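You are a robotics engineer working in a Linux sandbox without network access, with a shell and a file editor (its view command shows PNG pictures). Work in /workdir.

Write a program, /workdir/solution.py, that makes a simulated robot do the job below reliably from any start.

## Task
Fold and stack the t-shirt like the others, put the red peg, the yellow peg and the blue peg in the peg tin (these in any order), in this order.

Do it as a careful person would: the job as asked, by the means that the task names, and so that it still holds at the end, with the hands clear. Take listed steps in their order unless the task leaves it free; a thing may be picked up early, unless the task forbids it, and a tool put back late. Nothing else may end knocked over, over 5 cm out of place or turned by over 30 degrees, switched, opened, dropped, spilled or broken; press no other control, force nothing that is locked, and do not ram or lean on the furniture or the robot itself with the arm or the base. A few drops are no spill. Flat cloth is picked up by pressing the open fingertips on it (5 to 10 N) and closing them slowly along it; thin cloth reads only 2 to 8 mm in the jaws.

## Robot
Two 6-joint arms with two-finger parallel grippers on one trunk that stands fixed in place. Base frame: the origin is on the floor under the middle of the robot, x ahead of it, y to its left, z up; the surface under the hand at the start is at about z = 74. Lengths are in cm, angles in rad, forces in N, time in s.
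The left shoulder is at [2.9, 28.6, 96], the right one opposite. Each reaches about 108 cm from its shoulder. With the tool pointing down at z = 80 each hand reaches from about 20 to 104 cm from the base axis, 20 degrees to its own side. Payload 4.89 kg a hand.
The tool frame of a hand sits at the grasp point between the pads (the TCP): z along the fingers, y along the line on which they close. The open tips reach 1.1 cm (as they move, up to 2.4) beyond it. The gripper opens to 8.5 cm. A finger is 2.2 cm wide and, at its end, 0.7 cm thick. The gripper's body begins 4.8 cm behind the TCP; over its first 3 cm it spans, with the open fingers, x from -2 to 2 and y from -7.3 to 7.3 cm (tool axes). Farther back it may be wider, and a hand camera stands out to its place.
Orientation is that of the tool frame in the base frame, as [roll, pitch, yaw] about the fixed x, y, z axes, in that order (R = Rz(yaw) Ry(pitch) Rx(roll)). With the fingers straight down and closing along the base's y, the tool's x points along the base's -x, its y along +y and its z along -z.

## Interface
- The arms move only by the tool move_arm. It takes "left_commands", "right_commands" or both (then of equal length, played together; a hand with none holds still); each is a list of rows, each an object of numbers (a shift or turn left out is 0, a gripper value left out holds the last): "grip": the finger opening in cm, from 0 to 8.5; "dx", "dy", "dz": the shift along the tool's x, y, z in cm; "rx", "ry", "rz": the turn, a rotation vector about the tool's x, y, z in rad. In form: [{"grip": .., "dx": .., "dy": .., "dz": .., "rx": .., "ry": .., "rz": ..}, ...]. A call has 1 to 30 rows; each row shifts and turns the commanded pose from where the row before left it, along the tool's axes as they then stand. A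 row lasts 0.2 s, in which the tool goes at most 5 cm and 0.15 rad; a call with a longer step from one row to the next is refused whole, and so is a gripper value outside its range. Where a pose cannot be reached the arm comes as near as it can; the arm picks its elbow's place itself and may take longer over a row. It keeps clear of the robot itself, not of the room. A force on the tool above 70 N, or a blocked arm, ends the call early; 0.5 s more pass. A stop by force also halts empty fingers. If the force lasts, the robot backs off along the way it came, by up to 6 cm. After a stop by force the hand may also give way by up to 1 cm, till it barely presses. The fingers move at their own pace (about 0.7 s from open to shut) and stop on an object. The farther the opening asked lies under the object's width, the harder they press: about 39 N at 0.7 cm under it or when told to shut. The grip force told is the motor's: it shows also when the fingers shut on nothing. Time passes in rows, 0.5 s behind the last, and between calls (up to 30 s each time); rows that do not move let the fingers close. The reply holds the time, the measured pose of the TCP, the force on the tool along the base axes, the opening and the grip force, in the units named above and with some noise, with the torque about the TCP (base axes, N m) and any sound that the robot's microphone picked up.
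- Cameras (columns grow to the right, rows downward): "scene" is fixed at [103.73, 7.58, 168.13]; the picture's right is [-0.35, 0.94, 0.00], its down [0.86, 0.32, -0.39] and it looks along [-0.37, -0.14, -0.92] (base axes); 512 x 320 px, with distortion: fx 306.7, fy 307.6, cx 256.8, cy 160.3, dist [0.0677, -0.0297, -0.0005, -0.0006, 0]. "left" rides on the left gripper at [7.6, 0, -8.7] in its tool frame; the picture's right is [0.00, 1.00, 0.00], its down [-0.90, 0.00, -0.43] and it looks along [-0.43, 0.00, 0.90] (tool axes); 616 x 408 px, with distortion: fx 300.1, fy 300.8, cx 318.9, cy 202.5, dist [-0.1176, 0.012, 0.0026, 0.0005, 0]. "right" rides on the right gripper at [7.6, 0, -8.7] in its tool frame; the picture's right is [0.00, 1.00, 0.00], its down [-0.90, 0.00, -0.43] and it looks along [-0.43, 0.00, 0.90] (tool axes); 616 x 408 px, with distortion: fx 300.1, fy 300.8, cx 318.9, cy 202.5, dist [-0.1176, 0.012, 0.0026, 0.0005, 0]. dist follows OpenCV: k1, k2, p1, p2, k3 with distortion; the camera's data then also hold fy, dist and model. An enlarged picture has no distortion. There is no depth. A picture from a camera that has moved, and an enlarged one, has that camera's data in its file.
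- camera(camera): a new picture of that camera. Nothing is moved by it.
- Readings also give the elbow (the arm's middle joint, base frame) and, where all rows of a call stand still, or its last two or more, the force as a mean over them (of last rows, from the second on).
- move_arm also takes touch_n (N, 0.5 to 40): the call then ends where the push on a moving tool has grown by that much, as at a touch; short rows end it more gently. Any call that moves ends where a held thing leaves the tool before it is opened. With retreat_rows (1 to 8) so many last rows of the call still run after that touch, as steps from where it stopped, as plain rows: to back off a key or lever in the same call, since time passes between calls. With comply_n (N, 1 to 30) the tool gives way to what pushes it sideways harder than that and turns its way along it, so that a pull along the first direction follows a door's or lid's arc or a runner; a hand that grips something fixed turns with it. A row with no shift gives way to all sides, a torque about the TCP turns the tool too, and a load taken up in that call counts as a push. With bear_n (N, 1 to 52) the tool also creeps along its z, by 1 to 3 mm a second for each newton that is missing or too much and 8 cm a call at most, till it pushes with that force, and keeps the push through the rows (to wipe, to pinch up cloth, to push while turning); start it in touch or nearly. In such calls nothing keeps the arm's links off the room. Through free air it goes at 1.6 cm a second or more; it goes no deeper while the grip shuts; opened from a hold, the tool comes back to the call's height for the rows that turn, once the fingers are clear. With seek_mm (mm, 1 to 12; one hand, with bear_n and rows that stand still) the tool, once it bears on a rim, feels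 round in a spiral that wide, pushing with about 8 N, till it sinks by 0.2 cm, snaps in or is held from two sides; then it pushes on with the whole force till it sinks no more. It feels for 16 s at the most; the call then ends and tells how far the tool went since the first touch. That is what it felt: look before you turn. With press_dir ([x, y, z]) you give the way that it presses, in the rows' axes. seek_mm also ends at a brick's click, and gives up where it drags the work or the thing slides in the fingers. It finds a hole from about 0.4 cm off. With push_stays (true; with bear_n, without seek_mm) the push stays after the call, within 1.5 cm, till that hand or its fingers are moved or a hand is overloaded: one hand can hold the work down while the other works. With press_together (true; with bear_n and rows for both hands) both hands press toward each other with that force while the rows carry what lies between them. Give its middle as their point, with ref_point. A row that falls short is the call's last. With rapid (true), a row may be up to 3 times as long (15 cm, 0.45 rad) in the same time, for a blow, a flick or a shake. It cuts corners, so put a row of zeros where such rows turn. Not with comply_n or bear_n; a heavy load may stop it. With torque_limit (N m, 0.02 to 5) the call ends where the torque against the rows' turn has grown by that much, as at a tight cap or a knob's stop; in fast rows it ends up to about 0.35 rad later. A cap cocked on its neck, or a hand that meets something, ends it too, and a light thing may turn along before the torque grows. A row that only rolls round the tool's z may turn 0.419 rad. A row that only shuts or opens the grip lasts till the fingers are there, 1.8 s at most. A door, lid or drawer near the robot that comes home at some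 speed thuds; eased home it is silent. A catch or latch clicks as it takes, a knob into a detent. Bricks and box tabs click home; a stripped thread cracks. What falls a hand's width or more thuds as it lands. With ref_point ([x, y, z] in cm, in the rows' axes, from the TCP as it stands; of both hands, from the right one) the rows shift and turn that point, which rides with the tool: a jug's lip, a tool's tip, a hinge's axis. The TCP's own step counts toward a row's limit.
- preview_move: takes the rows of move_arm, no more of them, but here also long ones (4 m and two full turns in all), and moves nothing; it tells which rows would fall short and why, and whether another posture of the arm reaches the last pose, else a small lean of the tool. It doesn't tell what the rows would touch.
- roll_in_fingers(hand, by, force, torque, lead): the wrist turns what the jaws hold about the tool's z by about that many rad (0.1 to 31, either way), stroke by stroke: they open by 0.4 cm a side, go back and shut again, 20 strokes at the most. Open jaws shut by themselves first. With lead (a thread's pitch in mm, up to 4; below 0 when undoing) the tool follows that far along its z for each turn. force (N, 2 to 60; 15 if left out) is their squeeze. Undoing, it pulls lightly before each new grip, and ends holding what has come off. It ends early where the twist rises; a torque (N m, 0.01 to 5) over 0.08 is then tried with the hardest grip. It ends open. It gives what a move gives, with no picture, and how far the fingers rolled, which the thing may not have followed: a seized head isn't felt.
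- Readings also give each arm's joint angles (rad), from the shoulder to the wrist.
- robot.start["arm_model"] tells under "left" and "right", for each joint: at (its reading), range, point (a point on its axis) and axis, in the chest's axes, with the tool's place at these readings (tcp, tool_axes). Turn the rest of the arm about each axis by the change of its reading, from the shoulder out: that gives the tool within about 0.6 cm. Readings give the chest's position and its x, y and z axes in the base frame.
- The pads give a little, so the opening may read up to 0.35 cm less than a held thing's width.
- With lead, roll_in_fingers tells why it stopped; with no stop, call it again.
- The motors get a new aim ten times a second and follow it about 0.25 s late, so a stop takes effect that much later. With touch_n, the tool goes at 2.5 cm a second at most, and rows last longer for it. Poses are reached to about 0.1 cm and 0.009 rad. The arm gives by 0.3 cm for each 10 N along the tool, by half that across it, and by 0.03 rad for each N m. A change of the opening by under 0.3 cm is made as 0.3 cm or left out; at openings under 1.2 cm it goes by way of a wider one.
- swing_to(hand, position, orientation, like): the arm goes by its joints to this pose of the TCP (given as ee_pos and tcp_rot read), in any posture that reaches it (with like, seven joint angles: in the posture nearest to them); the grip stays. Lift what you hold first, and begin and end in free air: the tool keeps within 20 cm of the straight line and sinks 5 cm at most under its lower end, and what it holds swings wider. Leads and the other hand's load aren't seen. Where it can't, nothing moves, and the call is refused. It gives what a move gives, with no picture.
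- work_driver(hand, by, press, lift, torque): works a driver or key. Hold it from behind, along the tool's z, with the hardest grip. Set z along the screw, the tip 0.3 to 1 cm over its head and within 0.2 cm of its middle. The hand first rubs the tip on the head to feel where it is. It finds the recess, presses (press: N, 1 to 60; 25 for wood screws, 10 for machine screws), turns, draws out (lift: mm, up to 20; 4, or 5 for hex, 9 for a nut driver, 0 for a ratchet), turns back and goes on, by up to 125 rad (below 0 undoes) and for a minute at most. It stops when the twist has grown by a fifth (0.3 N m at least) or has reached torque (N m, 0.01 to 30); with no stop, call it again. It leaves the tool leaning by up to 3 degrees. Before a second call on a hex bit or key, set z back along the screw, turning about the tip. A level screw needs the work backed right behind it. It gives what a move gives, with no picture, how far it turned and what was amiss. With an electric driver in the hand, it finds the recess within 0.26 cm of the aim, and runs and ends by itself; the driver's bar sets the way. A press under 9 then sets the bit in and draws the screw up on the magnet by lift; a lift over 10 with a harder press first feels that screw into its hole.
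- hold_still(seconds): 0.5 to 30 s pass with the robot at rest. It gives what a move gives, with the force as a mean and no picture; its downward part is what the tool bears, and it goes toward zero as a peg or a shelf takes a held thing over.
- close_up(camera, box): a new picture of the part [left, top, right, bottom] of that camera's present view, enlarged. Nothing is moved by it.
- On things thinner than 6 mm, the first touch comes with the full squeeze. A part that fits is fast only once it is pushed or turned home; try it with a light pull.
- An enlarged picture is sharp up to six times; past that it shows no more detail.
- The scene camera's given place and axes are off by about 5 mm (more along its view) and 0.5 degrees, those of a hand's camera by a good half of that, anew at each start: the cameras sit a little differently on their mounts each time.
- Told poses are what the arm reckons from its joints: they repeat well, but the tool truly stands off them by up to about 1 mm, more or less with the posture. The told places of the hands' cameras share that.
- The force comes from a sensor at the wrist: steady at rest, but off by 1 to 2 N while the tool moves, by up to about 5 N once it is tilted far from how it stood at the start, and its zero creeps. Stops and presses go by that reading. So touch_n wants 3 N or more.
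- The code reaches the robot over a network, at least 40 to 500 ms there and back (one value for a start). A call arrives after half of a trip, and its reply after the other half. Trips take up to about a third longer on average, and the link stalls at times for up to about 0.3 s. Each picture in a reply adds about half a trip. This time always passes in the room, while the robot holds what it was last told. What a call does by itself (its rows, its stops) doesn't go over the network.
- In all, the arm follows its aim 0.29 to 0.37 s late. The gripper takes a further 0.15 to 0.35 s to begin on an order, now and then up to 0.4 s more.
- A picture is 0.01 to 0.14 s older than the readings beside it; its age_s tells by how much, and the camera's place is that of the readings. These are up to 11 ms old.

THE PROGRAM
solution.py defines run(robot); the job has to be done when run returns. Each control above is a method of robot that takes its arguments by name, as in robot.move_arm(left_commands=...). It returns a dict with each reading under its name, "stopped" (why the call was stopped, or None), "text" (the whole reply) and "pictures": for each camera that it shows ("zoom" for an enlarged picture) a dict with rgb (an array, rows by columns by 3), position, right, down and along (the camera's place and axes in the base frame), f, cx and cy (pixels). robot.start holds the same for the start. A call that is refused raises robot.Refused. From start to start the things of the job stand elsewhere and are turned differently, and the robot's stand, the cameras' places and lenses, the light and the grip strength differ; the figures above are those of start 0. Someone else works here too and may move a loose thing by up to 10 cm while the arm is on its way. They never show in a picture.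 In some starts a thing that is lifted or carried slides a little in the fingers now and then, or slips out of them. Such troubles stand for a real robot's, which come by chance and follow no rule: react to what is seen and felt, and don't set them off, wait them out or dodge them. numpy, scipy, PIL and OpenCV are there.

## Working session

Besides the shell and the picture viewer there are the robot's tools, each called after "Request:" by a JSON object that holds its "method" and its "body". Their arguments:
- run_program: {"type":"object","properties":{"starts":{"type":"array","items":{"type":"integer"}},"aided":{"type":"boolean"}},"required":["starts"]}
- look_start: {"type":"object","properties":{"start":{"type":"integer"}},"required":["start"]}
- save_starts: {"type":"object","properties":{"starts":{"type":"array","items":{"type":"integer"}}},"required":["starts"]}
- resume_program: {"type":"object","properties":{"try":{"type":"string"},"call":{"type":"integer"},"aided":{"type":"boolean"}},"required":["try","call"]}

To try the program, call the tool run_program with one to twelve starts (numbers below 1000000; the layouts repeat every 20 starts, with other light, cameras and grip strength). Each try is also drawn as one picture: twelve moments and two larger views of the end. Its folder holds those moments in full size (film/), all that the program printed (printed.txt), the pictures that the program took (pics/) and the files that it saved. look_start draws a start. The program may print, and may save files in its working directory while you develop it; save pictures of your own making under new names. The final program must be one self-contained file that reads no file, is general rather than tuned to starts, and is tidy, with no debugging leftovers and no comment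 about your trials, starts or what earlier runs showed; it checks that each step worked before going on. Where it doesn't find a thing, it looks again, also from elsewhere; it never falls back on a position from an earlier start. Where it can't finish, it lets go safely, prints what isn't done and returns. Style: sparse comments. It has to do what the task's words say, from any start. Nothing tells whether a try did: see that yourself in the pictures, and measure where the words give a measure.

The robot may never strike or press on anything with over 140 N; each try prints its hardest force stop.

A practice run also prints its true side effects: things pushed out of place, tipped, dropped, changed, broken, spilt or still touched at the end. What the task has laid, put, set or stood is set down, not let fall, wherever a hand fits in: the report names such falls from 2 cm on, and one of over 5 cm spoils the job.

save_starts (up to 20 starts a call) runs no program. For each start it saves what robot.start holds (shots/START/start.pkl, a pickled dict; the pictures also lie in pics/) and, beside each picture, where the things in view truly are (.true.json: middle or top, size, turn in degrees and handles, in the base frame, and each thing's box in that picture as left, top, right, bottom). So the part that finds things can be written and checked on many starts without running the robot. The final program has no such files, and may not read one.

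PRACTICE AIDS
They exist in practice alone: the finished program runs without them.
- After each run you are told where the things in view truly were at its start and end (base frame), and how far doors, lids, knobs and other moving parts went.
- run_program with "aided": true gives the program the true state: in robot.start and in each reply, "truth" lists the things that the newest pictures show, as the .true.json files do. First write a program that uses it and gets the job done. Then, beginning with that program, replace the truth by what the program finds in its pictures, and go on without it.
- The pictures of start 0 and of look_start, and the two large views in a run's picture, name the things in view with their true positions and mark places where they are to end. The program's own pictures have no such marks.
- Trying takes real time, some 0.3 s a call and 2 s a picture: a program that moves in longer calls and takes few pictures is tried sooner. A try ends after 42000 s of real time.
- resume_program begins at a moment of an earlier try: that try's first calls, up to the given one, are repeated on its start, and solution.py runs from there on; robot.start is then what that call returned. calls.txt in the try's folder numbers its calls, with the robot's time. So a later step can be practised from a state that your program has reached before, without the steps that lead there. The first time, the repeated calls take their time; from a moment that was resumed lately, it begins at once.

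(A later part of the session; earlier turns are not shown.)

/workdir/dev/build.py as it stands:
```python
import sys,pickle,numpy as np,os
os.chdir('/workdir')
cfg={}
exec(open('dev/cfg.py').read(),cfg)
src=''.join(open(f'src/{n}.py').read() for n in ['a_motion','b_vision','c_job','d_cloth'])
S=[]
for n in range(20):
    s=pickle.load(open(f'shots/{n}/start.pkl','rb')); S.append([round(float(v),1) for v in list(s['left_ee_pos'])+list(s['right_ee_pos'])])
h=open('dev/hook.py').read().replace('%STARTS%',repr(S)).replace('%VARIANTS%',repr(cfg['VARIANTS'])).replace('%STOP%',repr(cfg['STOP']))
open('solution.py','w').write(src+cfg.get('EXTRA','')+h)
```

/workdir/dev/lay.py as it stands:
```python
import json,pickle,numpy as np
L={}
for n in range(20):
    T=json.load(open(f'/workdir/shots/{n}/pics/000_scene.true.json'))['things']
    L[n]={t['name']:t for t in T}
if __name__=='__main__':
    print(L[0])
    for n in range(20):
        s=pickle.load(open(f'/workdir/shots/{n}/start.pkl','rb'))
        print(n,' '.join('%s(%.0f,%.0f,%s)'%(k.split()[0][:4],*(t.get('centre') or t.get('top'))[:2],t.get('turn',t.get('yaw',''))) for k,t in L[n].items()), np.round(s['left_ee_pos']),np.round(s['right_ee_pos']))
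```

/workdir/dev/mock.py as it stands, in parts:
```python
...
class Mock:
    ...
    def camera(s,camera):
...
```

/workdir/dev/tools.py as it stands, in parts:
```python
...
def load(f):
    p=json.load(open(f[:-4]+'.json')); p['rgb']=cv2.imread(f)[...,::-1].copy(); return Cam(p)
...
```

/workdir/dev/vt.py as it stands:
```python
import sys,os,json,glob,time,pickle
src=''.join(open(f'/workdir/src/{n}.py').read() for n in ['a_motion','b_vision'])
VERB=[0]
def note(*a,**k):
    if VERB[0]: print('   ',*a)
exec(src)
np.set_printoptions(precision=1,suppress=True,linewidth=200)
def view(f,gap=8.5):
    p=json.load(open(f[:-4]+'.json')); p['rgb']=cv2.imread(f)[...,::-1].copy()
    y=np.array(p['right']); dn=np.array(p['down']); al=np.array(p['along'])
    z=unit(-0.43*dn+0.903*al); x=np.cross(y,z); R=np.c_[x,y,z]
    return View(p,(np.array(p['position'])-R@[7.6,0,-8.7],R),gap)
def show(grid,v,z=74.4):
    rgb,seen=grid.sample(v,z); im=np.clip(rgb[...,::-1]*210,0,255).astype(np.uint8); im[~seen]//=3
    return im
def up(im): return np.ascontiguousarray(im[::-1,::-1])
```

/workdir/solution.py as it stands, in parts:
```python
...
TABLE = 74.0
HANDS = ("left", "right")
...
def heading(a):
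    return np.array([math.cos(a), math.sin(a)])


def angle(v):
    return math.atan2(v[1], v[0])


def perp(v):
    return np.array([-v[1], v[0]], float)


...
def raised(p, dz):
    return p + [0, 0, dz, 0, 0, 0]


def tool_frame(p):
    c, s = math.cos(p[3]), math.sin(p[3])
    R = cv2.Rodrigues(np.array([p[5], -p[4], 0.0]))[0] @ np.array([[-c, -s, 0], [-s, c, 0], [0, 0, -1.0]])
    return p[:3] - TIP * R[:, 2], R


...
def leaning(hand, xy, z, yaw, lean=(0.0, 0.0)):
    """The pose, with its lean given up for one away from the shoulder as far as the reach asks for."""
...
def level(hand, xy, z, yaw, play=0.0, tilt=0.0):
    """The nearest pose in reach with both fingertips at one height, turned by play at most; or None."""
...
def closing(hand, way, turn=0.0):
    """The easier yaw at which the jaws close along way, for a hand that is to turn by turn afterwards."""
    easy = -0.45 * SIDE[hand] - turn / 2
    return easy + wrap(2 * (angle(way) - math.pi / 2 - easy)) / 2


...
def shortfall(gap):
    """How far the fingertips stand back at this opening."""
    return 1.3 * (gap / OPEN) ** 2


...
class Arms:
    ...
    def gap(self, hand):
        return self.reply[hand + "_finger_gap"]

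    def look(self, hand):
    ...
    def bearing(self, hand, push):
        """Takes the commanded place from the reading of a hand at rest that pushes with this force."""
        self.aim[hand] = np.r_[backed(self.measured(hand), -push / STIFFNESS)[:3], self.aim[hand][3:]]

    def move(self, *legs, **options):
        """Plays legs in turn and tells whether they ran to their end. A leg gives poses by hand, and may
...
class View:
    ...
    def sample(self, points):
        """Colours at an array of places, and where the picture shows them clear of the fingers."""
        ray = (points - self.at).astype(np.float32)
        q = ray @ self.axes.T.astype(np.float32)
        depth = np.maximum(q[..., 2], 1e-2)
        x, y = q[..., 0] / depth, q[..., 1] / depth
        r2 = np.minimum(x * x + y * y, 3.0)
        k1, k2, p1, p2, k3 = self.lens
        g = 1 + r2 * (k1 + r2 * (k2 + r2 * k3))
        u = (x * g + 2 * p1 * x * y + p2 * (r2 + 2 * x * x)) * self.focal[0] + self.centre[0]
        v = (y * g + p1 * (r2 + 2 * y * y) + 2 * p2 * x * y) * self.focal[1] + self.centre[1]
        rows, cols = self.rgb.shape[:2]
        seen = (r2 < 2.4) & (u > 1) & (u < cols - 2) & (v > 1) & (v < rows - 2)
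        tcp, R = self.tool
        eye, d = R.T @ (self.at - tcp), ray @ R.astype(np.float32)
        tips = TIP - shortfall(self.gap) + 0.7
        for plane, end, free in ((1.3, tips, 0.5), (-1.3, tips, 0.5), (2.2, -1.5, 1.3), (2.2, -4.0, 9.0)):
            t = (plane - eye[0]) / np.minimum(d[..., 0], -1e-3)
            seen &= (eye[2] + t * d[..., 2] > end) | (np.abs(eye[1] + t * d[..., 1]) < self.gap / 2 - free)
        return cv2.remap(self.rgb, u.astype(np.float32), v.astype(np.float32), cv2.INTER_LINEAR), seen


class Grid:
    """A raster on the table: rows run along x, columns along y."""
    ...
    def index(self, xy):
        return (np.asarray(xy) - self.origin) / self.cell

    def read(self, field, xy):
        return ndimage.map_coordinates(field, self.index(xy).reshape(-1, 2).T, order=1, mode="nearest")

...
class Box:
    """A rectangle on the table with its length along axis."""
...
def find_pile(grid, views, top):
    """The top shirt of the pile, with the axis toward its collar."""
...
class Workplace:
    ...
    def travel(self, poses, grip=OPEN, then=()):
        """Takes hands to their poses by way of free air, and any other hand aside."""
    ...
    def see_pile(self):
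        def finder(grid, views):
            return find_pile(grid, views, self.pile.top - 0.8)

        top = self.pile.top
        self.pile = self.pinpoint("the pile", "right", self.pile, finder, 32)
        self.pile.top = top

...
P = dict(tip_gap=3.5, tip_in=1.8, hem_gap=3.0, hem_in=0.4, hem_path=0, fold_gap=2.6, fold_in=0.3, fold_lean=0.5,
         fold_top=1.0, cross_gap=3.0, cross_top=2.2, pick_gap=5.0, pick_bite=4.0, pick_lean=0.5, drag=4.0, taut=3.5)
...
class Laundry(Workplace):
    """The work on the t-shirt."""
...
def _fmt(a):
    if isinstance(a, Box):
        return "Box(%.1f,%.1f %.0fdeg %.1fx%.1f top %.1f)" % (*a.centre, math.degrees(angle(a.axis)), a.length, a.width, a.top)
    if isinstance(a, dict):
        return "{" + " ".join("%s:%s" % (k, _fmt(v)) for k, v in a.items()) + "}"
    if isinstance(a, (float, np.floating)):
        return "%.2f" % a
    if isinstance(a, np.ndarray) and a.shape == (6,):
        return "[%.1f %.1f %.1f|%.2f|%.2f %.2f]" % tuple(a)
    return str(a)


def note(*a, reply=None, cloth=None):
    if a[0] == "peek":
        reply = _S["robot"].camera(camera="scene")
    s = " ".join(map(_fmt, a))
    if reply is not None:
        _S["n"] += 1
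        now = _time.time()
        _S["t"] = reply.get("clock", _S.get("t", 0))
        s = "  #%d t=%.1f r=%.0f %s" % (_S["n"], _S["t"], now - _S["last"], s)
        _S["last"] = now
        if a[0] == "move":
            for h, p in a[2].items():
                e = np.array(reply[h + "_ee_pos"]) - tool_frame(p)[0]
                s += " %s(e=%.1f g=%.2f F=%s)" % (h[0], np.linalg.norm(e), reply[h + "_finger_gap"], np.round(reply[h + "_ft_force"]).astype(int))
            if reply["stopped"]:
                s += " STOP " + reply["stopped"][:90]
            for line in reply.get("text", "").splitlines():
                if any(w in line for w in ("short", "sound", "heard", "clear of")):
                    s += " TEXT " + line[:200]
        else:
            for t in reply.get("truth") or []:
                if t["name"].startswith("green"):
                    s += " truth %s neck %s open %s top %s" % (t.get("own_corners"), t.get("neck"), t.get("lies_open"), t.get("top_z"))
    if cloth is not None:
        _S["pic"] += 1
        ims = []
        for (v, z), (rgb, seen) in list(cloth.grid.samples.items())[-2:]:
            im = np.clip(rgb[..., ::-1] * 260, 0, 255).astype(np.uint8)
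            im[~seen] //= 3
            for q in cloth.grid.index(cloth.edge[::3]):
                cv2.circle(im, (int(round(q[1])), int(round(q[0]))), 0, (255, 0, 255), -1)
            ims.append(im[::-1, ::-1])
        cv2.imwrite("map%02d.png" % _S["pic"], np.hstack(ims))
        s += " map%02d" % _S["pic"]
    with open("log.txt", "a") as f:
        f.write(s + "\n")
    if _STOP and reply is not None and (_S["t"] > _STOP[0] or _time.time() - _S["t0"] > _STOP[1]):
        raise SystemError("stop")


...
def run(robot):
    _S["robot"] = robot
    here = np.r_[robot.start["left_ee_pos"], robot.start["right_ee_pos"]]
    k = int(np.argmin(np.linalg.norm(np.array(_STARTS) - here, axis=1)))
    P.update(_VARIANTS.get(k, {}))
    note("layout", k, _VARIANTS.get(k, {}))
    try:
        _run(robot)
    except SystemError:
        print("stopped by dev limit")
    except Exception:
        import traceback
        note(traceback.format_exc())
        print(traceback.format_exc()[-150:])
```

View /workdir/v/a.png

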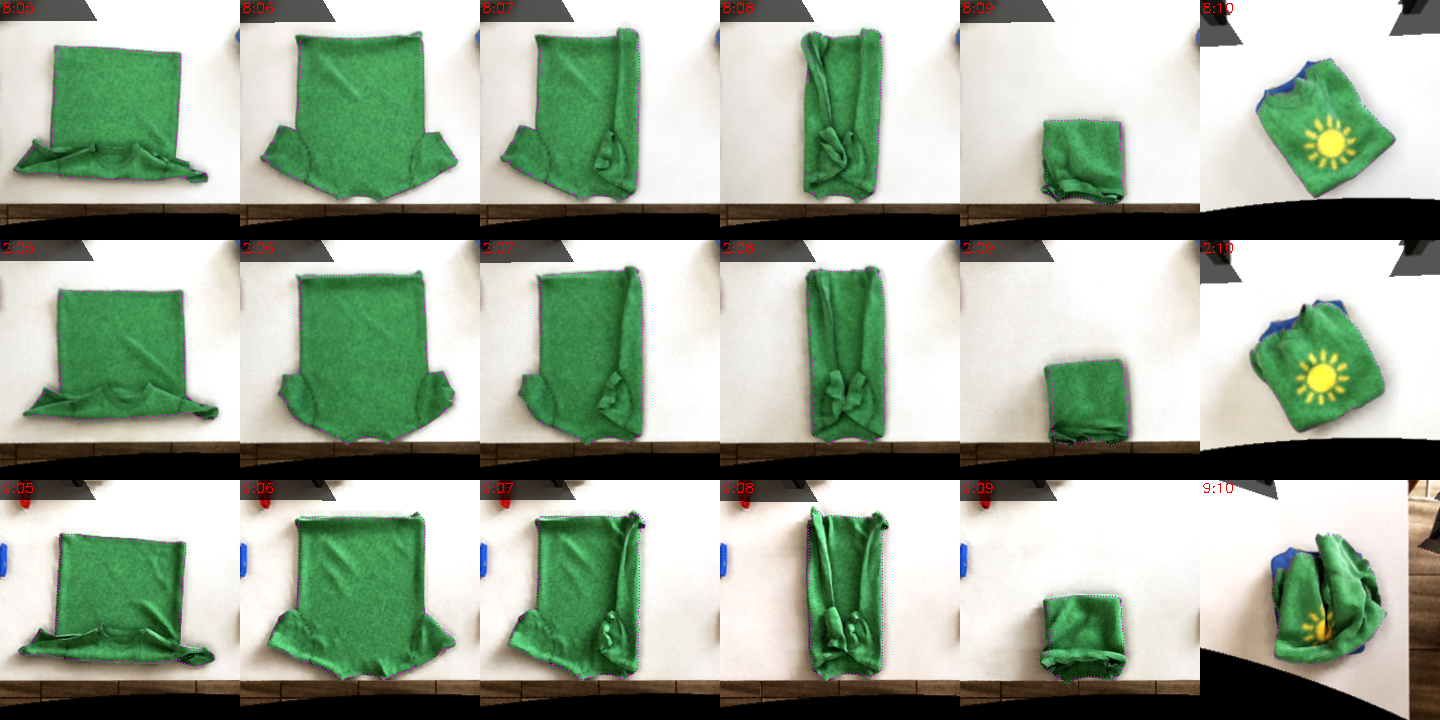

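```bash
cd /workdir; python3 -c "
import json
T=json.load(open('shots/3/pics/000_scene.true.json'))
print({k:v for k,v in T.items() if k!='things'})
for t in T['things']: print(t)
"; head -12 runs/008_start8/calls.txt | cut -c1-200; sed -n '108,113p;140,153p' runs/008_start8/calls.txt | cut -c1-160; cat runs/008_start8/printed.txt | head; python3 dev/lay.py | tail -20 | cut -c1-250
```

```text
{'time_s': 0.0}
{'name': 'green t-shirt', 'centre': [90.2, -12.9, 77.0], 'corners': [[89.0, -0.1, 75.8], [79.4, -13.5, 74.2], [87.2, -22.4, 77.5], [99.8, -15.8, 79.0]], 'top_z': 81.8, 'own_corners': [[86.6, -13.0, 74.1], [85.5, -7.2, 74.2], [85.0, -11.3, 76.3], [93.5, -11.8, 74.1]], 'lies_open': 0.21, 'neck': [91.3, -5.8, 74.3], 'box': [207, 223, 270, 298]}
{'name': 'red peg', 'centre': [71.1, 34.0, 74.8], 'size': [8.0, 2.1, 1.6], 'yaw': 71.0, 'tilt': 0, 'foot_top_z': [74.0, 75.6], 'box': [307, 123, 332, 135]}
{'name': 'tin', 'top': [82.3, 33.8, 74.4], 'size': [12.4, 10.4], 'yaw': -88.0}
{'name': 'yellow peg', 'centre': [65.1, 13.7, 74.8], 'size': [8.0, 2.1, 1.6], 'yaw': -141.0, 'tilt': 0, 'foot_top_z': [74.0, 75.6], 'box': [248, 143, 273, 155]}
{'name': 'blue peg', 'centre': [84.3, 10.2, 74.8], 'size': [8.0, 2.1, 1.6], 'yaw': 168.0, 'tilt': 0, 'foot_top_z': [74.0, 75.6], 'box': [278, 190, 293, 215]}
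{'name': 'peg tin', 'centre': [82.3, 33.8, 76.2], 'size': [13.0, 11.0, 4.5], 'yaw': -88.0, 'tilt': 0, 'foot_top_z': [74.0, 78.5], 'box': [316, 131, 366, 180]}
1 1.5 s move_arm
2 1.7 s camera
3 2.0 s camera
4 4.0 s move_arm
5 4.2 s camera
6 4.5 s camera
7 19.2 s move_arm
8 19.4 s camera
9 21.1 s move_arm
10 25.5 s move_arm
11 26.9 s move_arm
12 28.8 s move_arm
108 211.5 s move_arm
109 211.6 s camera
110 211.9 s camera
111 214.4 s move_arm
112 217.2 s move_arm
113 217.4 s camera
140 267.3 s move_arm
0 gree(72,-33,) red(75,-7,78.0) tin(95,-3,-119.0) yell(73,22,138.0) blue(77,3,-19.0) [ 58.  16. 109.] [ 64. -29. 111.]
1 gree(83,-14,) red(86,4,170.0) tin(95,20,-79.0) yell(58,8,70.0) blue(83,37,-158.0) peg(95,20,-79.0) [ 66.  31. 103.] [ 61. -14. 106.]
2 gree(78,-20,) red(72,31,85.0) tin(94,14,-126.0) yell(68,41,78.0) blue(78,17,61.0) [ 69.  38. 105.] [ 56.  -8. 111.]
3 gree(90,-13,) red(71,34,71.0) tin(82,34,-88.0) yell(65,14,-141.0) blue(84,10,168.0) peg(82,34,-88.0) [ 69.  34. 103.] [ 54. -15. 106.]
4 gree(82,-19,) red(69,-0,50.0) tin(94,17,-119.0) yell(76,16,-76.0) blue(64,15,-126.0) peg(94,17,-119.0) [ 70.  34. 102.] [ 59. -21. 107.]
5 gree(88,-18,) red(66,24,55.0) tin(84,18,-108.0) yell(65,4,43.0) blue(80,0,-133.0) [ 51.  23. 106.] [ 53. -18. 101.]
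6 gree(75,-11,) red(57,23,-47.0) tin(85,8,-82.0) yell(65,-0,16.0) blue(68,35,32.0) fold(67,-40,-99.0) fold(68,-42,-102.0) [ 52.  20. 110.] [ 54. -16. 108.]
7 gree(73,-7,) red(74,42,94.0) tin(86,26,-82.0) yell(49,20,17.0) blue(77,15,24.0) peg(86,26,-82.0) [ 58.  40. 101.] [ 54. -15. 108.]
8 gree(82,-10,) red(70,30,1.0) tin(93,32,-70.0) yell(63,18,104.0) blue(76,20,-18.0) [ 51.  40. 111.] [ 55. -13. 109.]
9 gree(83,-23,) red(59,21,47.0) tin(96,9,-90.0) yell(55,-15,140.0) blue(70,2,-87.0) [ 59.  18. 104.] [ 57. -33. 110.]
10 gree(75,-35,) red(67,23,72.0) tin(73,5,-105.0) yell(60,20,-72.0) blue(58,-14,-143.0) peg(73,5,-105.0) fold(73,-61,-84.0) fold(74,-61,-86.0) [ 59.  25. 102.] [ 61. -38. 110.]
11 gree(72,-31,) red(88,-11,-36.0) tin(88,15,-119.0) yell(64,6,170.0) blue(73,11,-177.0) fold(66,-54,-84.0) peg(88,15,-119.0) fold(68,-55,-86.0) [ 61.  22. 103.] [ 60. -26. 101.]
12 gree(81,-28,) red(85,21,172.0) tin(88,-2,-108.0) yell(83,14,156.0) blue(70,15,-115.0) fold(82,-62,-90.0) [ 57.  30. 109.] [ 65. -32. 105.]
13 gree(82,-18,) red(75,38,-175.0) tin(88,22,-82.0) yell(55,20,160.0) blue(68,19,95.0) fold(74,-48,-100.0) peg(88,22,-82.0) [ 67.  44. 108.] [ 64. -18. 107.]
14 gree(84,-26,) red(74,25,94.0) tin(82,11,-54.0) yell(54,-0,-109.0) blue(64,8,-60.0) fold(74,-53,-108.0) fold(75,-54,-110.0) peg(82,11,-54.0) [ 53.  17. 109.] [ 67. -32. 101.]
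15 gree(74,-28,) red(67,15,-67.0) tin(92,3,-84.0) yell(76,10,33.0) blue(83,24,-150.0) [ 66.  30. 106.] [ 52. -21. 107.]
16 gree(72,-5,) red(61,9,86.0) tin(77,43,50.0) yell(86,19,148.0) blue(53,12,146.0) fold(74,-30,-86.0) fold(75,-30,-89.0) peg(77,43,50.0) [ 56.  35. 108.] [ 64. -17. 102.]
17 gree(80,-29,) red(73,17,-33.0) tin(90,14,-52.0) yell(65,-2,120.0) blue(51,17,-6.0) peg(90,14,-52.0) [ 65.  24. 106.] [ 53. -19. 106.]
18 gree(81,-23,) red(66,1,-10.0) tin(97,10,-120.0) yell(70,11,180.0) blue(80,33,167.0) [ 65.  37. 103.] [ 54. -15. 109.]
19 gree(84,-26,) red(92,0,173.0) tin(93,19,-99.0) yell(57,5,-132.0) blue(64,18,-125.0) peg(93,19,-99.0) [ 65.  22. 100.] [ 50. -25. 105.]
```

```bash
cd /workdir; python3 - <<'E'
import cv2,glob,numpy as np
ims=[]
for d in ['008_start8','008_start2','008_start9','008_start18']:
    fs=sorted(glob.glob(f'runs/{d}/pics/*_scene.png'))[-2:]
    for f in fs:
        im=cv2.imread(f); g=(im[...,1].astype(int)>1.25*im[...,2])&(im[...,1].astype(int)>1.2*im[...,0])
        ys,xs=np.nonzero(g); cy,cx=int(np.median(ys)),int(np.median(xs))
        im=cv2.copyMakeBorder(im,70,70,70,70,cv2.BORDER_CONSTANT)[cy+10:cy+130,cx+10:cx+130]
        ims.append(cv2.resize(im,(330,330),interpolation=cv2.INTER_CUBIC))
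cv2.imwrite('v/a.png',np.vstack([np.hstack(ims[0::2]),np.hstack(ims[1::2])]))
E
```

```text
(no output)
```

View /workdir/v/a.png

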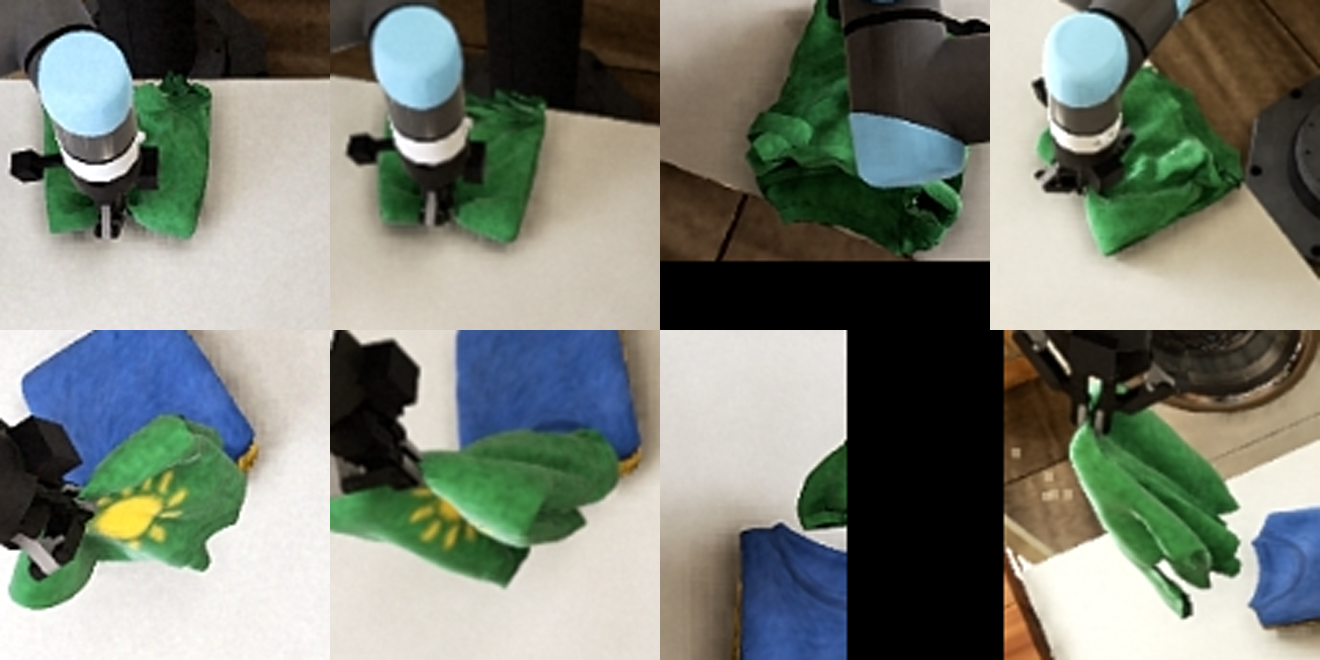

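```bash
cd /workdir; python3 -c "
import json,glob
for n in (6,10,16):
  T=json.load(open(f'shots/{n}/pics/000_scene.true.json'))
  for t in T['things']:
    if t['name'].startswith('fold'): print(n,t)
"; grep -h "pinpoint the pile\|survey" runs/00[678]*/log.txt | cut -c1-120; sed -n '1,20p' runs/008_start8/log.txt | cut -c1-200; cat dev/armtest.py dev/kin.py
```

```text
6 {'name': 'folded blue t-shirt', 'centre': [67.3, -40.4, 77.1], 'size': [18.9, 22.9, 2.1], 'yaw': -99.0, 'tilt': 0, 'foot_top_z': [76.1, 78.2], 'box': [88, 227, 167, 317]}
6 {'name': 'folded yellow t-shirt', 'centre': [68.2, -41.9, 75.0], 'size': [18.9, 22.9, 2.1], 'yaw': -102.0, 'tilt': 0, 'foot_top_z': [73.8, 76.2], 'box': [119, 230, 167, 317]}
10 {'name': 'folded blue t-shirt', 'centre': [73.1, -61.1, 77.1], 'size': [18.9, 22.9, 2.1], 'yaw': -84.0, 'tilt': 0, 'foot_top_z': [76.1, 78.2], 'box': [455, 142, 516, 232]}
10 {'name': 'folded yellow t-shirt', 'centre': [74.5, -61.4, 75.0], 'size': [18.9, 22.9, 2.1], 'yaw': -86.0, 'tilt': 0, 'foot_top_z': [73.8, 76.2], 'box': [455, 149, 516, 233]}
16 {'name': 'folded blue t-shirt', 'centre': [73.9, -29.8, 77.1], 'size': [18.9, 22.9, 2.1], 'yaw': -86.0, 'tilt': 0, 'foot_top_z': [76.1, 78.2], 'box': [340, 80, 401, 148]}
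16 {'name': 'folded yellow t-shirt', 'centre': [75.2, -30.3, 75.0], 'size': [18.9, 22.9, 2.1], 'yaw': -89.0, 'tilt': 0, 'foot_top_z': [73.8, 76.2], 'box': [340, 85, 355, 147]}
    job.survey()
  File "solution.py", line 600, in survey
    job.survey()
  File "solution.py", line 600, in survey
    job.survey()
  File "solution.py", line 600, in survey
    job.survey()
  File "solution.py", line 600, in survey
    job.survey()
  File "solution.py", line 600, in survey
    job.survey()
  File "solution.py", line 600, in survey
survey 34.50 29.50 0.00 Box(72.7,-61.2 7deg 21.8x17.8 top 76.9) Box(73.2,5.2 75deg 13.0x11.0 top 78.5) [ 73.8 -33.7] {re
survey 49.50 34.50 0.00 Box(81.2,-62.5 -0deg 21.6x17.8 top 77.7) Box(88.0,-2.8 70deg 13.0x11.0 top 78.5) [ 80.5 -26.4] {
survey 39.50 54.50 7.10 Box(73.8,-29.5 4deg 21.9x17.9 top 76.9) Box(77.2,42.5 50deg 13.0x11.0 top 78.5) [71.8 -3.5] {red
survey 49.00 44.50 0.00 Box(96.0,-49.4 14deg 21.8x17.9 top 77.9) Box(82.2,33.2 90deg 13.0x11.0 top 78.5) [ 89.5 -12.8] {
survey 44.50 39.50 0.00 Box(85.9,-48.2 28deg 21.8x17.9 top 76.5) Box(83.2,17.0 70deg 13.0x11.0 top 78.5) [ 86.4 -16.9] {
survey 40.00 45.00 0.00 Box(67.4,-40.3 -9deg 21.8x18.0 top 77.1) Box(85.5,7.5 95deg 13.0x11.0 top 78.5) [ 73.3 -10.3] {r
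pinpoint the pile Box(70.5,-59.2 6deg 21.9x18.0 top 77.2)
survey 39.00 34.50 0.00 Box(70.5,-59.2 6deg 21.9x18.0 top 78.1) Box(94.5,-3.0 60deg 13.0x11.0 top 78.5) [ 70.6 -32. ] {r
pinpoint the pile Box(86.4,-49.7 -20deg 21.7x17.9 top 77.2)
survey 39.50 49.50 0.00 Box(86.4,-49.7 -20deg 21.7x17.9 top 77.9) Box(94.8,19.5 100deg 13.0x11.0 top 78.5) [ 81.8 -12.7]
pinpoint the pile Box(93.1,-51.3 -24deg 21.5x17.9 top 77.2)
survey 49.50 44.50 0.00 Box(93.1,-51.3 -24deg 21.5x17.9 top 78.0) Box(97.2,9.0 60deg 13.0x11.0 top 78.5) [ 80.5 -21.6] {
pinpoint the pile Box(93.1,-51.2 -24deg 21.6x17.9 top 77.2)
pinpoint the pile Box(85.3,-38.9 27deg 21.4x17.7 top 77.2)
survey 39.50 49.00 0.80 Box(85.3,-38.9 27deg 21.4x17.7 top 78.0) Box(94.2,13.8 55deg 13.0x11.0 top 78.5) [ 76.9 -18.6] {
pinpoint the pile Box(85.2,-38.9 27deg 21.4x17.7 top 77.2)
pinpoint the pile Box(77.4,-38.2 35deg 21.5x17.8 top 77.2)
survey 40.00 54.00 2.24 Box(77.4,-38.2 35deg 21.5x17.8 top 78.1) Box(92.8,31.2 110deg 13.0x11.0 top 78.5) [81.7 -9.3] {r
pinpoint the pile Box(77.5,-38.3 36deg 21.7x17.7 top 77.3)
pinpoint the pile Box(76.5,-65.7 2deg 21.2x17.5 top 77.2)
survey 39.00 34.50 0.00 Box(76.5,-65.7 2deg 21.2x17.5 top 78.1) Box(95.0,8.8 90deg 13.0x11.0 top 78.5) [ 81.2 -21.6] {re
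pinpoint the pile Box(76.6,-65.8 4deg 21.2x17.5 top 77.3)
layout 8 {hem_path:1 fold_lean:0.00 pick_gap:6 pick_bite:4}
  #1 t=1.5 r=3 move 4 {left:[46.0 22.0 130.0|0.00|0.00 0.00] right:[46.0 -42.0 130.0|0.00|0.00 0.00]} l(e=0.0 g=8.53 F=[0 0 0]) r(e=0.1 g=8.53 F=[0 0 0])
  #2 t=1.5 r=2 look left truth [[78.9, -9.1, 74.1], [80.2, -3.4, 74.2], [78.1, -7.0, 76.3], [85.7, -10.7, 74.1]] neck [86.1, -4.3, 74.3] open 0.21 top 81.8
  #3 t=1.5 r=2 look right truth [[78.9, -9.1, 74.1], [80.2, -3.4, 74.2], [78.1, -7.0, 76.3], [85.7, -10.7, 74.1]] neck [86.1, -4.3, 74.3] open 0.21 top 81.8
  #4 t=4.0 r=5 move 3 {left:[68.0 22.0 130.0|0.00|0.05 -0.02] right:[68.0 -42.0 130.0|0.00|0.00 0.00]} l(e=0.1 g=8.53 F=[0 0 0]) r(e=0.1 g=8.53 F=[0 0 0])
  #5 t=4.0 r=2 look left truth [[78.9, -9.1, 74.1], [80.2, -3.4, 74.2], [78.1, -7.0, 76.3], [85.7, -10.7, 74.1]] neck [86.1, -4.3, 74.3] open 0.21 top 81.8
  #6 t=4.0 r=2 look right truth [[78.9, -9.1, 74.1], [80.2, -3.4, 74.2], [78.1, -7.0, 76.3], [85.7, -10.7, 74.1]] neck [86.1, -4.3, 74.3] open 0.21 top 81.8
tin score 0.45
  #7 t=19.2 r=58 move 5 {left:[48.0 45.0 112.0|0.00|0.00 0.00] right:[77.3 -38.2 106.0|0.05|0.00 0.00]} l(e=0.1 g=8.53 F=[0 0 0]) r(e=0.0 g=8.53 F=[0 0 0])
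  #8 t=19.2 r=2 look right truth [[78.9, -9.1, 74.1], [80.2, -3.4, 74.2], [78.1, -7.0, 76.3], [85.7, -10.7, 74.1]] neck [86.1, -4.3, 74.3] open 0.21 top 81.8
pinpoint the pile Box(77.4,-38.2 35deg 21.5x17.8 top 77.2)
  #9 t=21.1 r=5 move 4 {left:[48.0 45.0 112.0|0.00|0.00 0.00] right:[74.2 -40.5 83.0|0.00|0.00 0.00]} l(e=0.1 g=0.00 F=[0 0 0]) r(e=0.0 g=0.00 F=[0 0 0])
  #10 t=25.5 r=15 move 27 {right:[74.2 -40.5 75.0|0.00|0.00 0.00]} r(e=3.1 g=0.00 F=[0 0 0]) STOP stopped in row 19 (right hand): the force on the tool changed by as much as was asked; the
  #11 t=26.9 r=5 move 3 {right:[74.2 -40.5 89.0|0.00|0.00 0.00]} r(e=0.0 g=0.00 F=[0 0 0])
pile top 78.11 True
survey 40.00 54.00 2.24 Box(77.4,-38.2 35deg 21.5x17.8 top 78.1) Box(92.8,31.2 110deg 13.0x11.0 top 78.5) [81.7 -9.3] {red:Box(69.3,29.4 -178deg 6.0x2.1 top 74.0) yellow:Box(63.0,17.1 105deg 7.3x2.1 t
park peg red left [69. 35.] 4.71
  #12 t=28.8 r=5 move 5 {left:[69.3 29.4 98.0|-0.20|0.00 0.00] right:[48.0 -56.0 112.0|0.00|0.00 0.00]} l(e=0.1 g=8.53 F=[0 0 0]) r(e=0.3 g=8.53 F=[0 0 0])
  #13 t=28.8 r=2 look left truth [[78.9, -9.1, 74.1], [80.2, -3.4, 74.2], [78.1, -7.0, 76.3], [85.7, -10.7, 74.1]] neck [86.1, -4.3, 74.3] open 0.21 top 81.8
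pinpoint the red peg Box(69.8,29.5 180deg 7.8x2.1 top 74.0)
exec(open('/workdir/dev/vt.py').read())
sys.path.insert(0,'/workdir/dev')
from kin import ik,fk
from mock import segd
def pts(h,p):
    t,R=tool_frame(p); q=None
    q,e=ik(h,t,R,None,200)
    return np.vstack([fk(h,q)[3][2:],t-8*R[:,2]]),e
def apart(pl,pr):
    (A,e1),(B,e2)=pts('left',pl),pts('right',pr)
    return min(segd(A[a],A[a+1],B[b],B[b+1]) for a in range(4) for b in range(4)),max(e1,e2)
if __name__=='__main__':
  for far in (77,82,87,90):
    for mid in (0,7):
      for side in (-1,1):
        own='left' if side>0 else 'right'
        out=[]
        for swap in (0,1):
          for tilt in (0,0.3):
            hs,hh=(own,OTHER[own]) if not swap else (OTHER[own],own)
            r=[]
            for ys,yh,ly in ((21.5,13.4,0),(-2,6.5,0.5),(-2,6.5,0)):
                ps=level(hs,(far-29.5,mid+side*ys),74.5,0,0.6,tilt); ph=level(hh,(far-2,mid+side*yh),74.5,0,0.6)
                if ph is None: r.append('--'); continue
                ps[5]+=ly*side; ph[5]+=ly*side
                d,e=apart(*((ps,ph) if hs=='left' else (ph,ps))); r.append('%2.0f%s'%(d,'!' if e>.2 else ''))
            out.append('sw%d t%.1f lean %.2f '%(swap,tilt,ph[4] if ph is not None else 9)+' '.join(r))
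        print(far,mid,side,' | '.join(out))
import pickle, numpy as np
from scipy.spatial.transform import Rotation as Rot
D=pickle.load(open('/workdir/shots/0/start.pkl','rb'))
M=D['arm_model']; CH=np.array([0,0,96.])
IDX=[0,1,3,4,5,6]
def fk(h,q,pts=False):
    m=M[h]; R=np.eye(3); t=np.zeros(3); ax=[]; pt=[]
    for k,i in enumerate(IDX):
        a=np.array(m['axis'][i]); a/=np.linalg.norm(a); p=np.array(m['point'][i])
        ax.append(R@a); pt.append(R@p+t+CH)
        S=Rot.from_rotvec(a*(q[k]-m['at'][i])).as_matrix()
        t=t+R@(p-S@p); R=R@S
    P=R@np.array(m['tcp'])+t+CH; T=R@np.array(m['tool_axes']).T
    return (P,T,np.array(ax),np.array(pt))
def ik(h,p,R,q=None,it=60):
    m=M[h]; q=np.array([m['at'][i] for i in IDX]) if q is None else q.copy()
    rg=np.array([m['range'][i] for i in IDX])
    for _ in range(it):
        P,T,ax,pt=fk(h,q)
        e=np.r_[p-P,30*Rot.from_matrix(R@T.T).as_rotvec()]
        if np.linalg.norm(e)<0.01: break
        J=np.vstack([np.cross(ax,P-pt).T,30*ax.T])
        dq=J.T@np.linalg.solve(J@J.T+1.0*np.eye(6),e)
        dq*=min(1,0.3/np.abs(dq).max())
        q=np.clip(q+dq,rg[:,0],rg[:,1])
    return q,np.linalg.norm(e)
```

```bash
cd /workdir; cat > dev/hook.py <<'E'


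import time as _time
import os as _os
np.set_printoptions(precision=1, suppress=True, linewidth=220)
_S = dict(robot=None, t0=_time.time(), n=0, last=_time.time(), pic=0, pile=None, green=None)
_STARTS = %STARTS%
_VARIANTS = %VARIANTS%
_STOP = %STOP%


def _fmt(a):
    if isinstance(a, Box):
        return "Box(%.1f,%.1f %.0fdeg %.1fx%.1f top %.1f)" % (*a.centre, math.degrees(angle(a.axis)), a.length, a.width, a.top)
    if isinstance(a, dict):
        return "{" + " ".join("%s:%s" % (k, _fmt(v)) for k, v in a.items()) + "}"
    if isinstance(a, (float, np.floating)):
        return "%.2f" % a
    if isinstance(a, np.ndarray) and a.shape == (6,):
        return "[%.1f %.1f %.1f|%.2f|%.2f %.2f]" % tuple(a)
    return str(a)


def note(*a, reply=None, cloth=None):
    if a[0] == "peek":
        if not P.get("peek", 1):
            return
        reply = _S["robot"].camera(camera="scene")
    s = " ".join(map(_fmt, a))
    if reply is not None:
        _S["n"] += 1
        now = _time.time()
        _S["t"] = reply.get("clock", _S.get("t", 0))
        s = "  #%d t=%.1f r=%.0f %s" % (_S["n"], _S["t"], now - _S["last"], s)
        _S["last"] = now
        if a[0] == "move":
            for h, p in a[2].items():
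                e = np.array(reply[h + "_ee_pos"]) - tool_frame(p)[0]
                s += " %s(e=%.1f g=%.2f F=%s)" % (h[0], np.linalg.norm(e), reply[h + "_finger_gap"], np.round(reply[h + "_ft_force"]).astype(int))
            if reply["stopped"]:
                s += " STOP " + reply["stopped"][:90]
            for line in reply.get("text", "").splitlines():
                if any(w in line for w in ("short", "sound", "heard", "clear of")):
                    s += " TEXT " + line[:200]
        else:
            pile = ""
            for t in reply.get("truth") or []:
                if t["name"].startswith("green"):
                    g = " truth %s neck %s open %s top %s" % (t.get("own_corners"), t.get("neck"), t.get("lies_open"), t.get("top_z"))
                    if g != _S["green"]:
                        s += g
                    _S["green"] = g
                if t["name"].startswith("folded"):
                    pile += " %s %s %s/%s" % (t["name"].split()[1], t["centre"], t["yaw"] + 90, t["tilt"])
            if pile and pile != _S["pile"]:
                s += pile
                _S["pile"] = pile
    if cloth is not None:
        _S["pic"] += 1
        ims = []
        for (v, z), (rgb, seen) in list(cloth.grid.samples.items())[-2:]:
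            im = np.clip(rgb[..., ::-1] * 260, 0, 255).astype(np.uint8)
            im[~seen] //= 3
            for q in cloth.grid.index(cloth.edge[::3]):
                cv2.circle(im, (int(round(q[1])), int(round(q[0]))), 0, (255, 0, 255), -1)
            ims.append(im[::-1, ::-1])
        cv2.imwrite("map%02d.png" % _S["pic"], np.hstack(ims))
        s += " map%02d" % _S["pic"]
    with open("log.txt", "a") as f:
        f.write(s + "\n")
    if _STOP and reply is not None and (_S["t"] > _STOP[0] or _time.time() - _S["t0"] > _STOP[1]):
        raise SystemError("stop")


class _Resumed:
    def __init__(self, robot):
        self._r = robot
        rep = robot.hold_still(seconds=0.5)
        pics = {h: robot.camera(camera=h)["pictures"][h] for h in HANDS}
        self.start = {**rep, "pictures": pics}

    def __getattr__(self, n):
        return getattr(self._r, n)


_run = run


def run(robot):
    _S["robot"] = robot
    try:
        if "experiment" in globals():
            note("wall", _time.strftime("%H:%M:%S"), _os.getcwd(), _os.path.exists("/workdir/dev"), _os.listdir("."), list(robot.start)[:6])
            r = _Resumed(robot)
            note("clock", r.start["clock"])
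            experiment(r)
            note("wall", _time.strftime("%H:%M:%S"))
            return
        here = np.r_[robot.start["left_ee_pos"], robot.start["right_ee_pos"]]
        k = int(np.argmin(np.linalg.norm(np.array(_STARTS) - here, axis=1)))
        P.update(_VARIANTS.get(k, {}))
        note("layout", k, _VARIANTS.get(k, {}))
        _run(robot)
    except SystemError:
        print("stopped by dev limit")
    except Exception:
        import traceback
        note(traceback.format_exc())
        print(traceback.format_exc()[-150:])
E
cat > dev/cfg.py <<'E'
VARIANTS={}
STOP=(900,1500)
EXTRA='''
def experiment(robot):
    job = Laundry(robot)
    arms = job.arms
    job.travel({"right": leaning("right", (72, -50), 125, 0.0)})
    v = arms.look("right")
    job.pile = find_pile(Grid((80, -50), 35, 0.25), [v], 77.3); job.pile.top = 78.1
    def see():
        job.see_pile()
        return job.pile
    for force, by in ((5, 6), (20, 6)):
        pile = see()
        yaw = closing("right", perp(pile.axis))
        a = level("right", pile.centre, pile.top + 0.5 - shortfall(8), yaw)
        b = a + np.r_[-by * pile.axis, 0, 0, 0, 0]
        job.travel({"right": raised(a, 6)}, 8.0, [{"right": a, "step": 3}])
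        note("press drag", force)
        arms.move({"right": a, "rows": 5}, {"right": b, "step": 0.8}, bear_n=force)
        arms.bearing("right", force)
        arms.move({"right": raised(b, 8)})
    for name, side, skew, by in (("near", 0, 0, 10), ("far", 2, 0, 10), ("near skew", 0, -0.45, 10), ("right", 1, 0.45, 3)):
        pile = see()
        n = [pile.axis, perp(pile.axis), -pile.axis][side]
        half = [11.5, 9.5, 11.5][side]
        yaw = closing("right", perp(n))
        a = level("right", pile.centre - (half + 3.5) * n, TABLE + 0.8 - shortfall(8.5), yaw, 0.3)
        note("push", name, a)
        if a is None:
            continue
        c = a + np.r_[2.4 * n, 0, 0, 0, 0]
        b = c + np.r_[by * heading(angle(n) + skew), 0, 0, 0, 0]
        job.travel({"right": raised(a, 10)}, 8.5, [{"right": a, "step": 3}])
        arms.move({"right": c, "step": 1}, {"right": b, "step": 1})
        arms.move({"right": b - np.r_[2 * n, 0, 0, 0, 0]}, {"right": raised(b - np.r_[2 * n, 0, 0, 0, 0], 10)})
    see()
'''
E
python3 dev/build.py; python3 -c "import ast;ast.parse(open('/workdir/solution.py').read())"
```

```text
(no output)
```

Request:
{"method": "resume_program", "body": {"try": "008_start9", "call": 6, "aided": true}}

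```text
start 9: the program ran to its end; ended at 79 s after 49 calls; force stops 0; side effects: wl pile was pushed out of place; picture: runs/009_start9/film.png
truly, at the start (base frame, cm): green t-shirt middle [83.2, -22.7, 77.0], its own corners (two of the hem, then the upper outer ends) [[79.5, -22.2, 74.1], [79.3, -16.3, 74.2], [78.2, -20.3, 76.3], [86.5, -22.0, 74.1]], the middle of its top edge [85.3, -15.8, 74.3], 21% lying open; red peg middle [59.0, 21.0, 74.8], turned 47.0 degrees; tin top [95.8, 9.2, 74.4], turned -90.0 degrees; yellow peg middle [55.0, -15.4, 74.8], turned 140.0 degrees; blue peg middle [70.3, 1.5, 74.8], turned -87.0 degrees
truly, at the end (base frame, cm): green t-shirt middle [83.2, -22.7, 77.0], its own corners (two of the hem, then the upper outer ends) [[79.5, -22.2, 74.1], [79.3, -16.3, 74.2], [78.2, -20.3, 76.3], [86.5, -22.0, 74.1]], the middle of its top edge [85.3, -15.8, 74.3], 21% lying open; red peg middle [59.0, 21.0, 74.8], turned 47.0 degrees; tin top [95.8, 9.2, 74.4], turned -90.0 degrees; yellow peg middle [55.0, -15.4, 74.8], turned 140.0 degrees; blue peg middle [70.3, 1.5, 74.8], turned -87.0 degrees; folded blue t-shirt middle [72.2, -66.3, 77.1], turned -76.0 degrees; folded yellow t-shirt middle [72.8, -66.3, 75.0], turned -77.0 degrees
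```

Request:
{"method": "resume_program", "body": {"try": "008_start18", "call": 6, "aided": true}}

```text
start 18: the program ran to its end; ended at 78 s after 47 calls; force stops 0; side effects: wl pile was pushed out of place; picture: runs/010_start18/film.png
truly, at the start (base frame, cm): green t-shirt middle [80.7, -23.1, 77.0], its own corners (two of the hem, then the upper outer ends) [[77.6, -21.2, 74.1], [79.7, -15.8, 74.2], [77.1, -19.0, 76.3], [84.1, -23.8, 74.1]], the middle of its top edge [85.4, -17.6, 74.3], 20% lying open; red peg middle [65.5, 0.6, 74.8], turned -10.0 degrees; tin top [97.0, 9.5, 74.4], turned -120.0 degrees; yellow peg middle [70.0, 10.8, 74.8], turned 180.0 degrees; blue peg middle [80.1, 33.0, 74.8], turned 167.0 degrees
truly, at the end (base frame, cm): green t-shirt middle [80.7, -23.1, 77.0], its own corners (two of the hem, then the upper outer ends) [[77.6, -21.2, 74.1], [79.7, -15.8, 74.2], [77.1, -19.0, 76.3], [84.1, -23.8, 74.1]], the middle of its top edge [85.4, -17.6, 74.3], 20% lying open; red peg middle [65.5, 0.6, 74.8], turned -10.0 degrees; tin top [97.0, 9.5, 74.4], turned -120.0 degrees; yellow peg middle [70.0, 10.8, 74.8], turned 180.0 degrees; blue peg middle [80.1, 33.0, 74.8], turned 167.0 degrees; folded blue t-shirt middle [87.4, -49.1, 77.1], turned -107.0 degrees; folded yellow t-shirt middle [87.7, -49.5, 75.0], turned -108.0 degrees
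```

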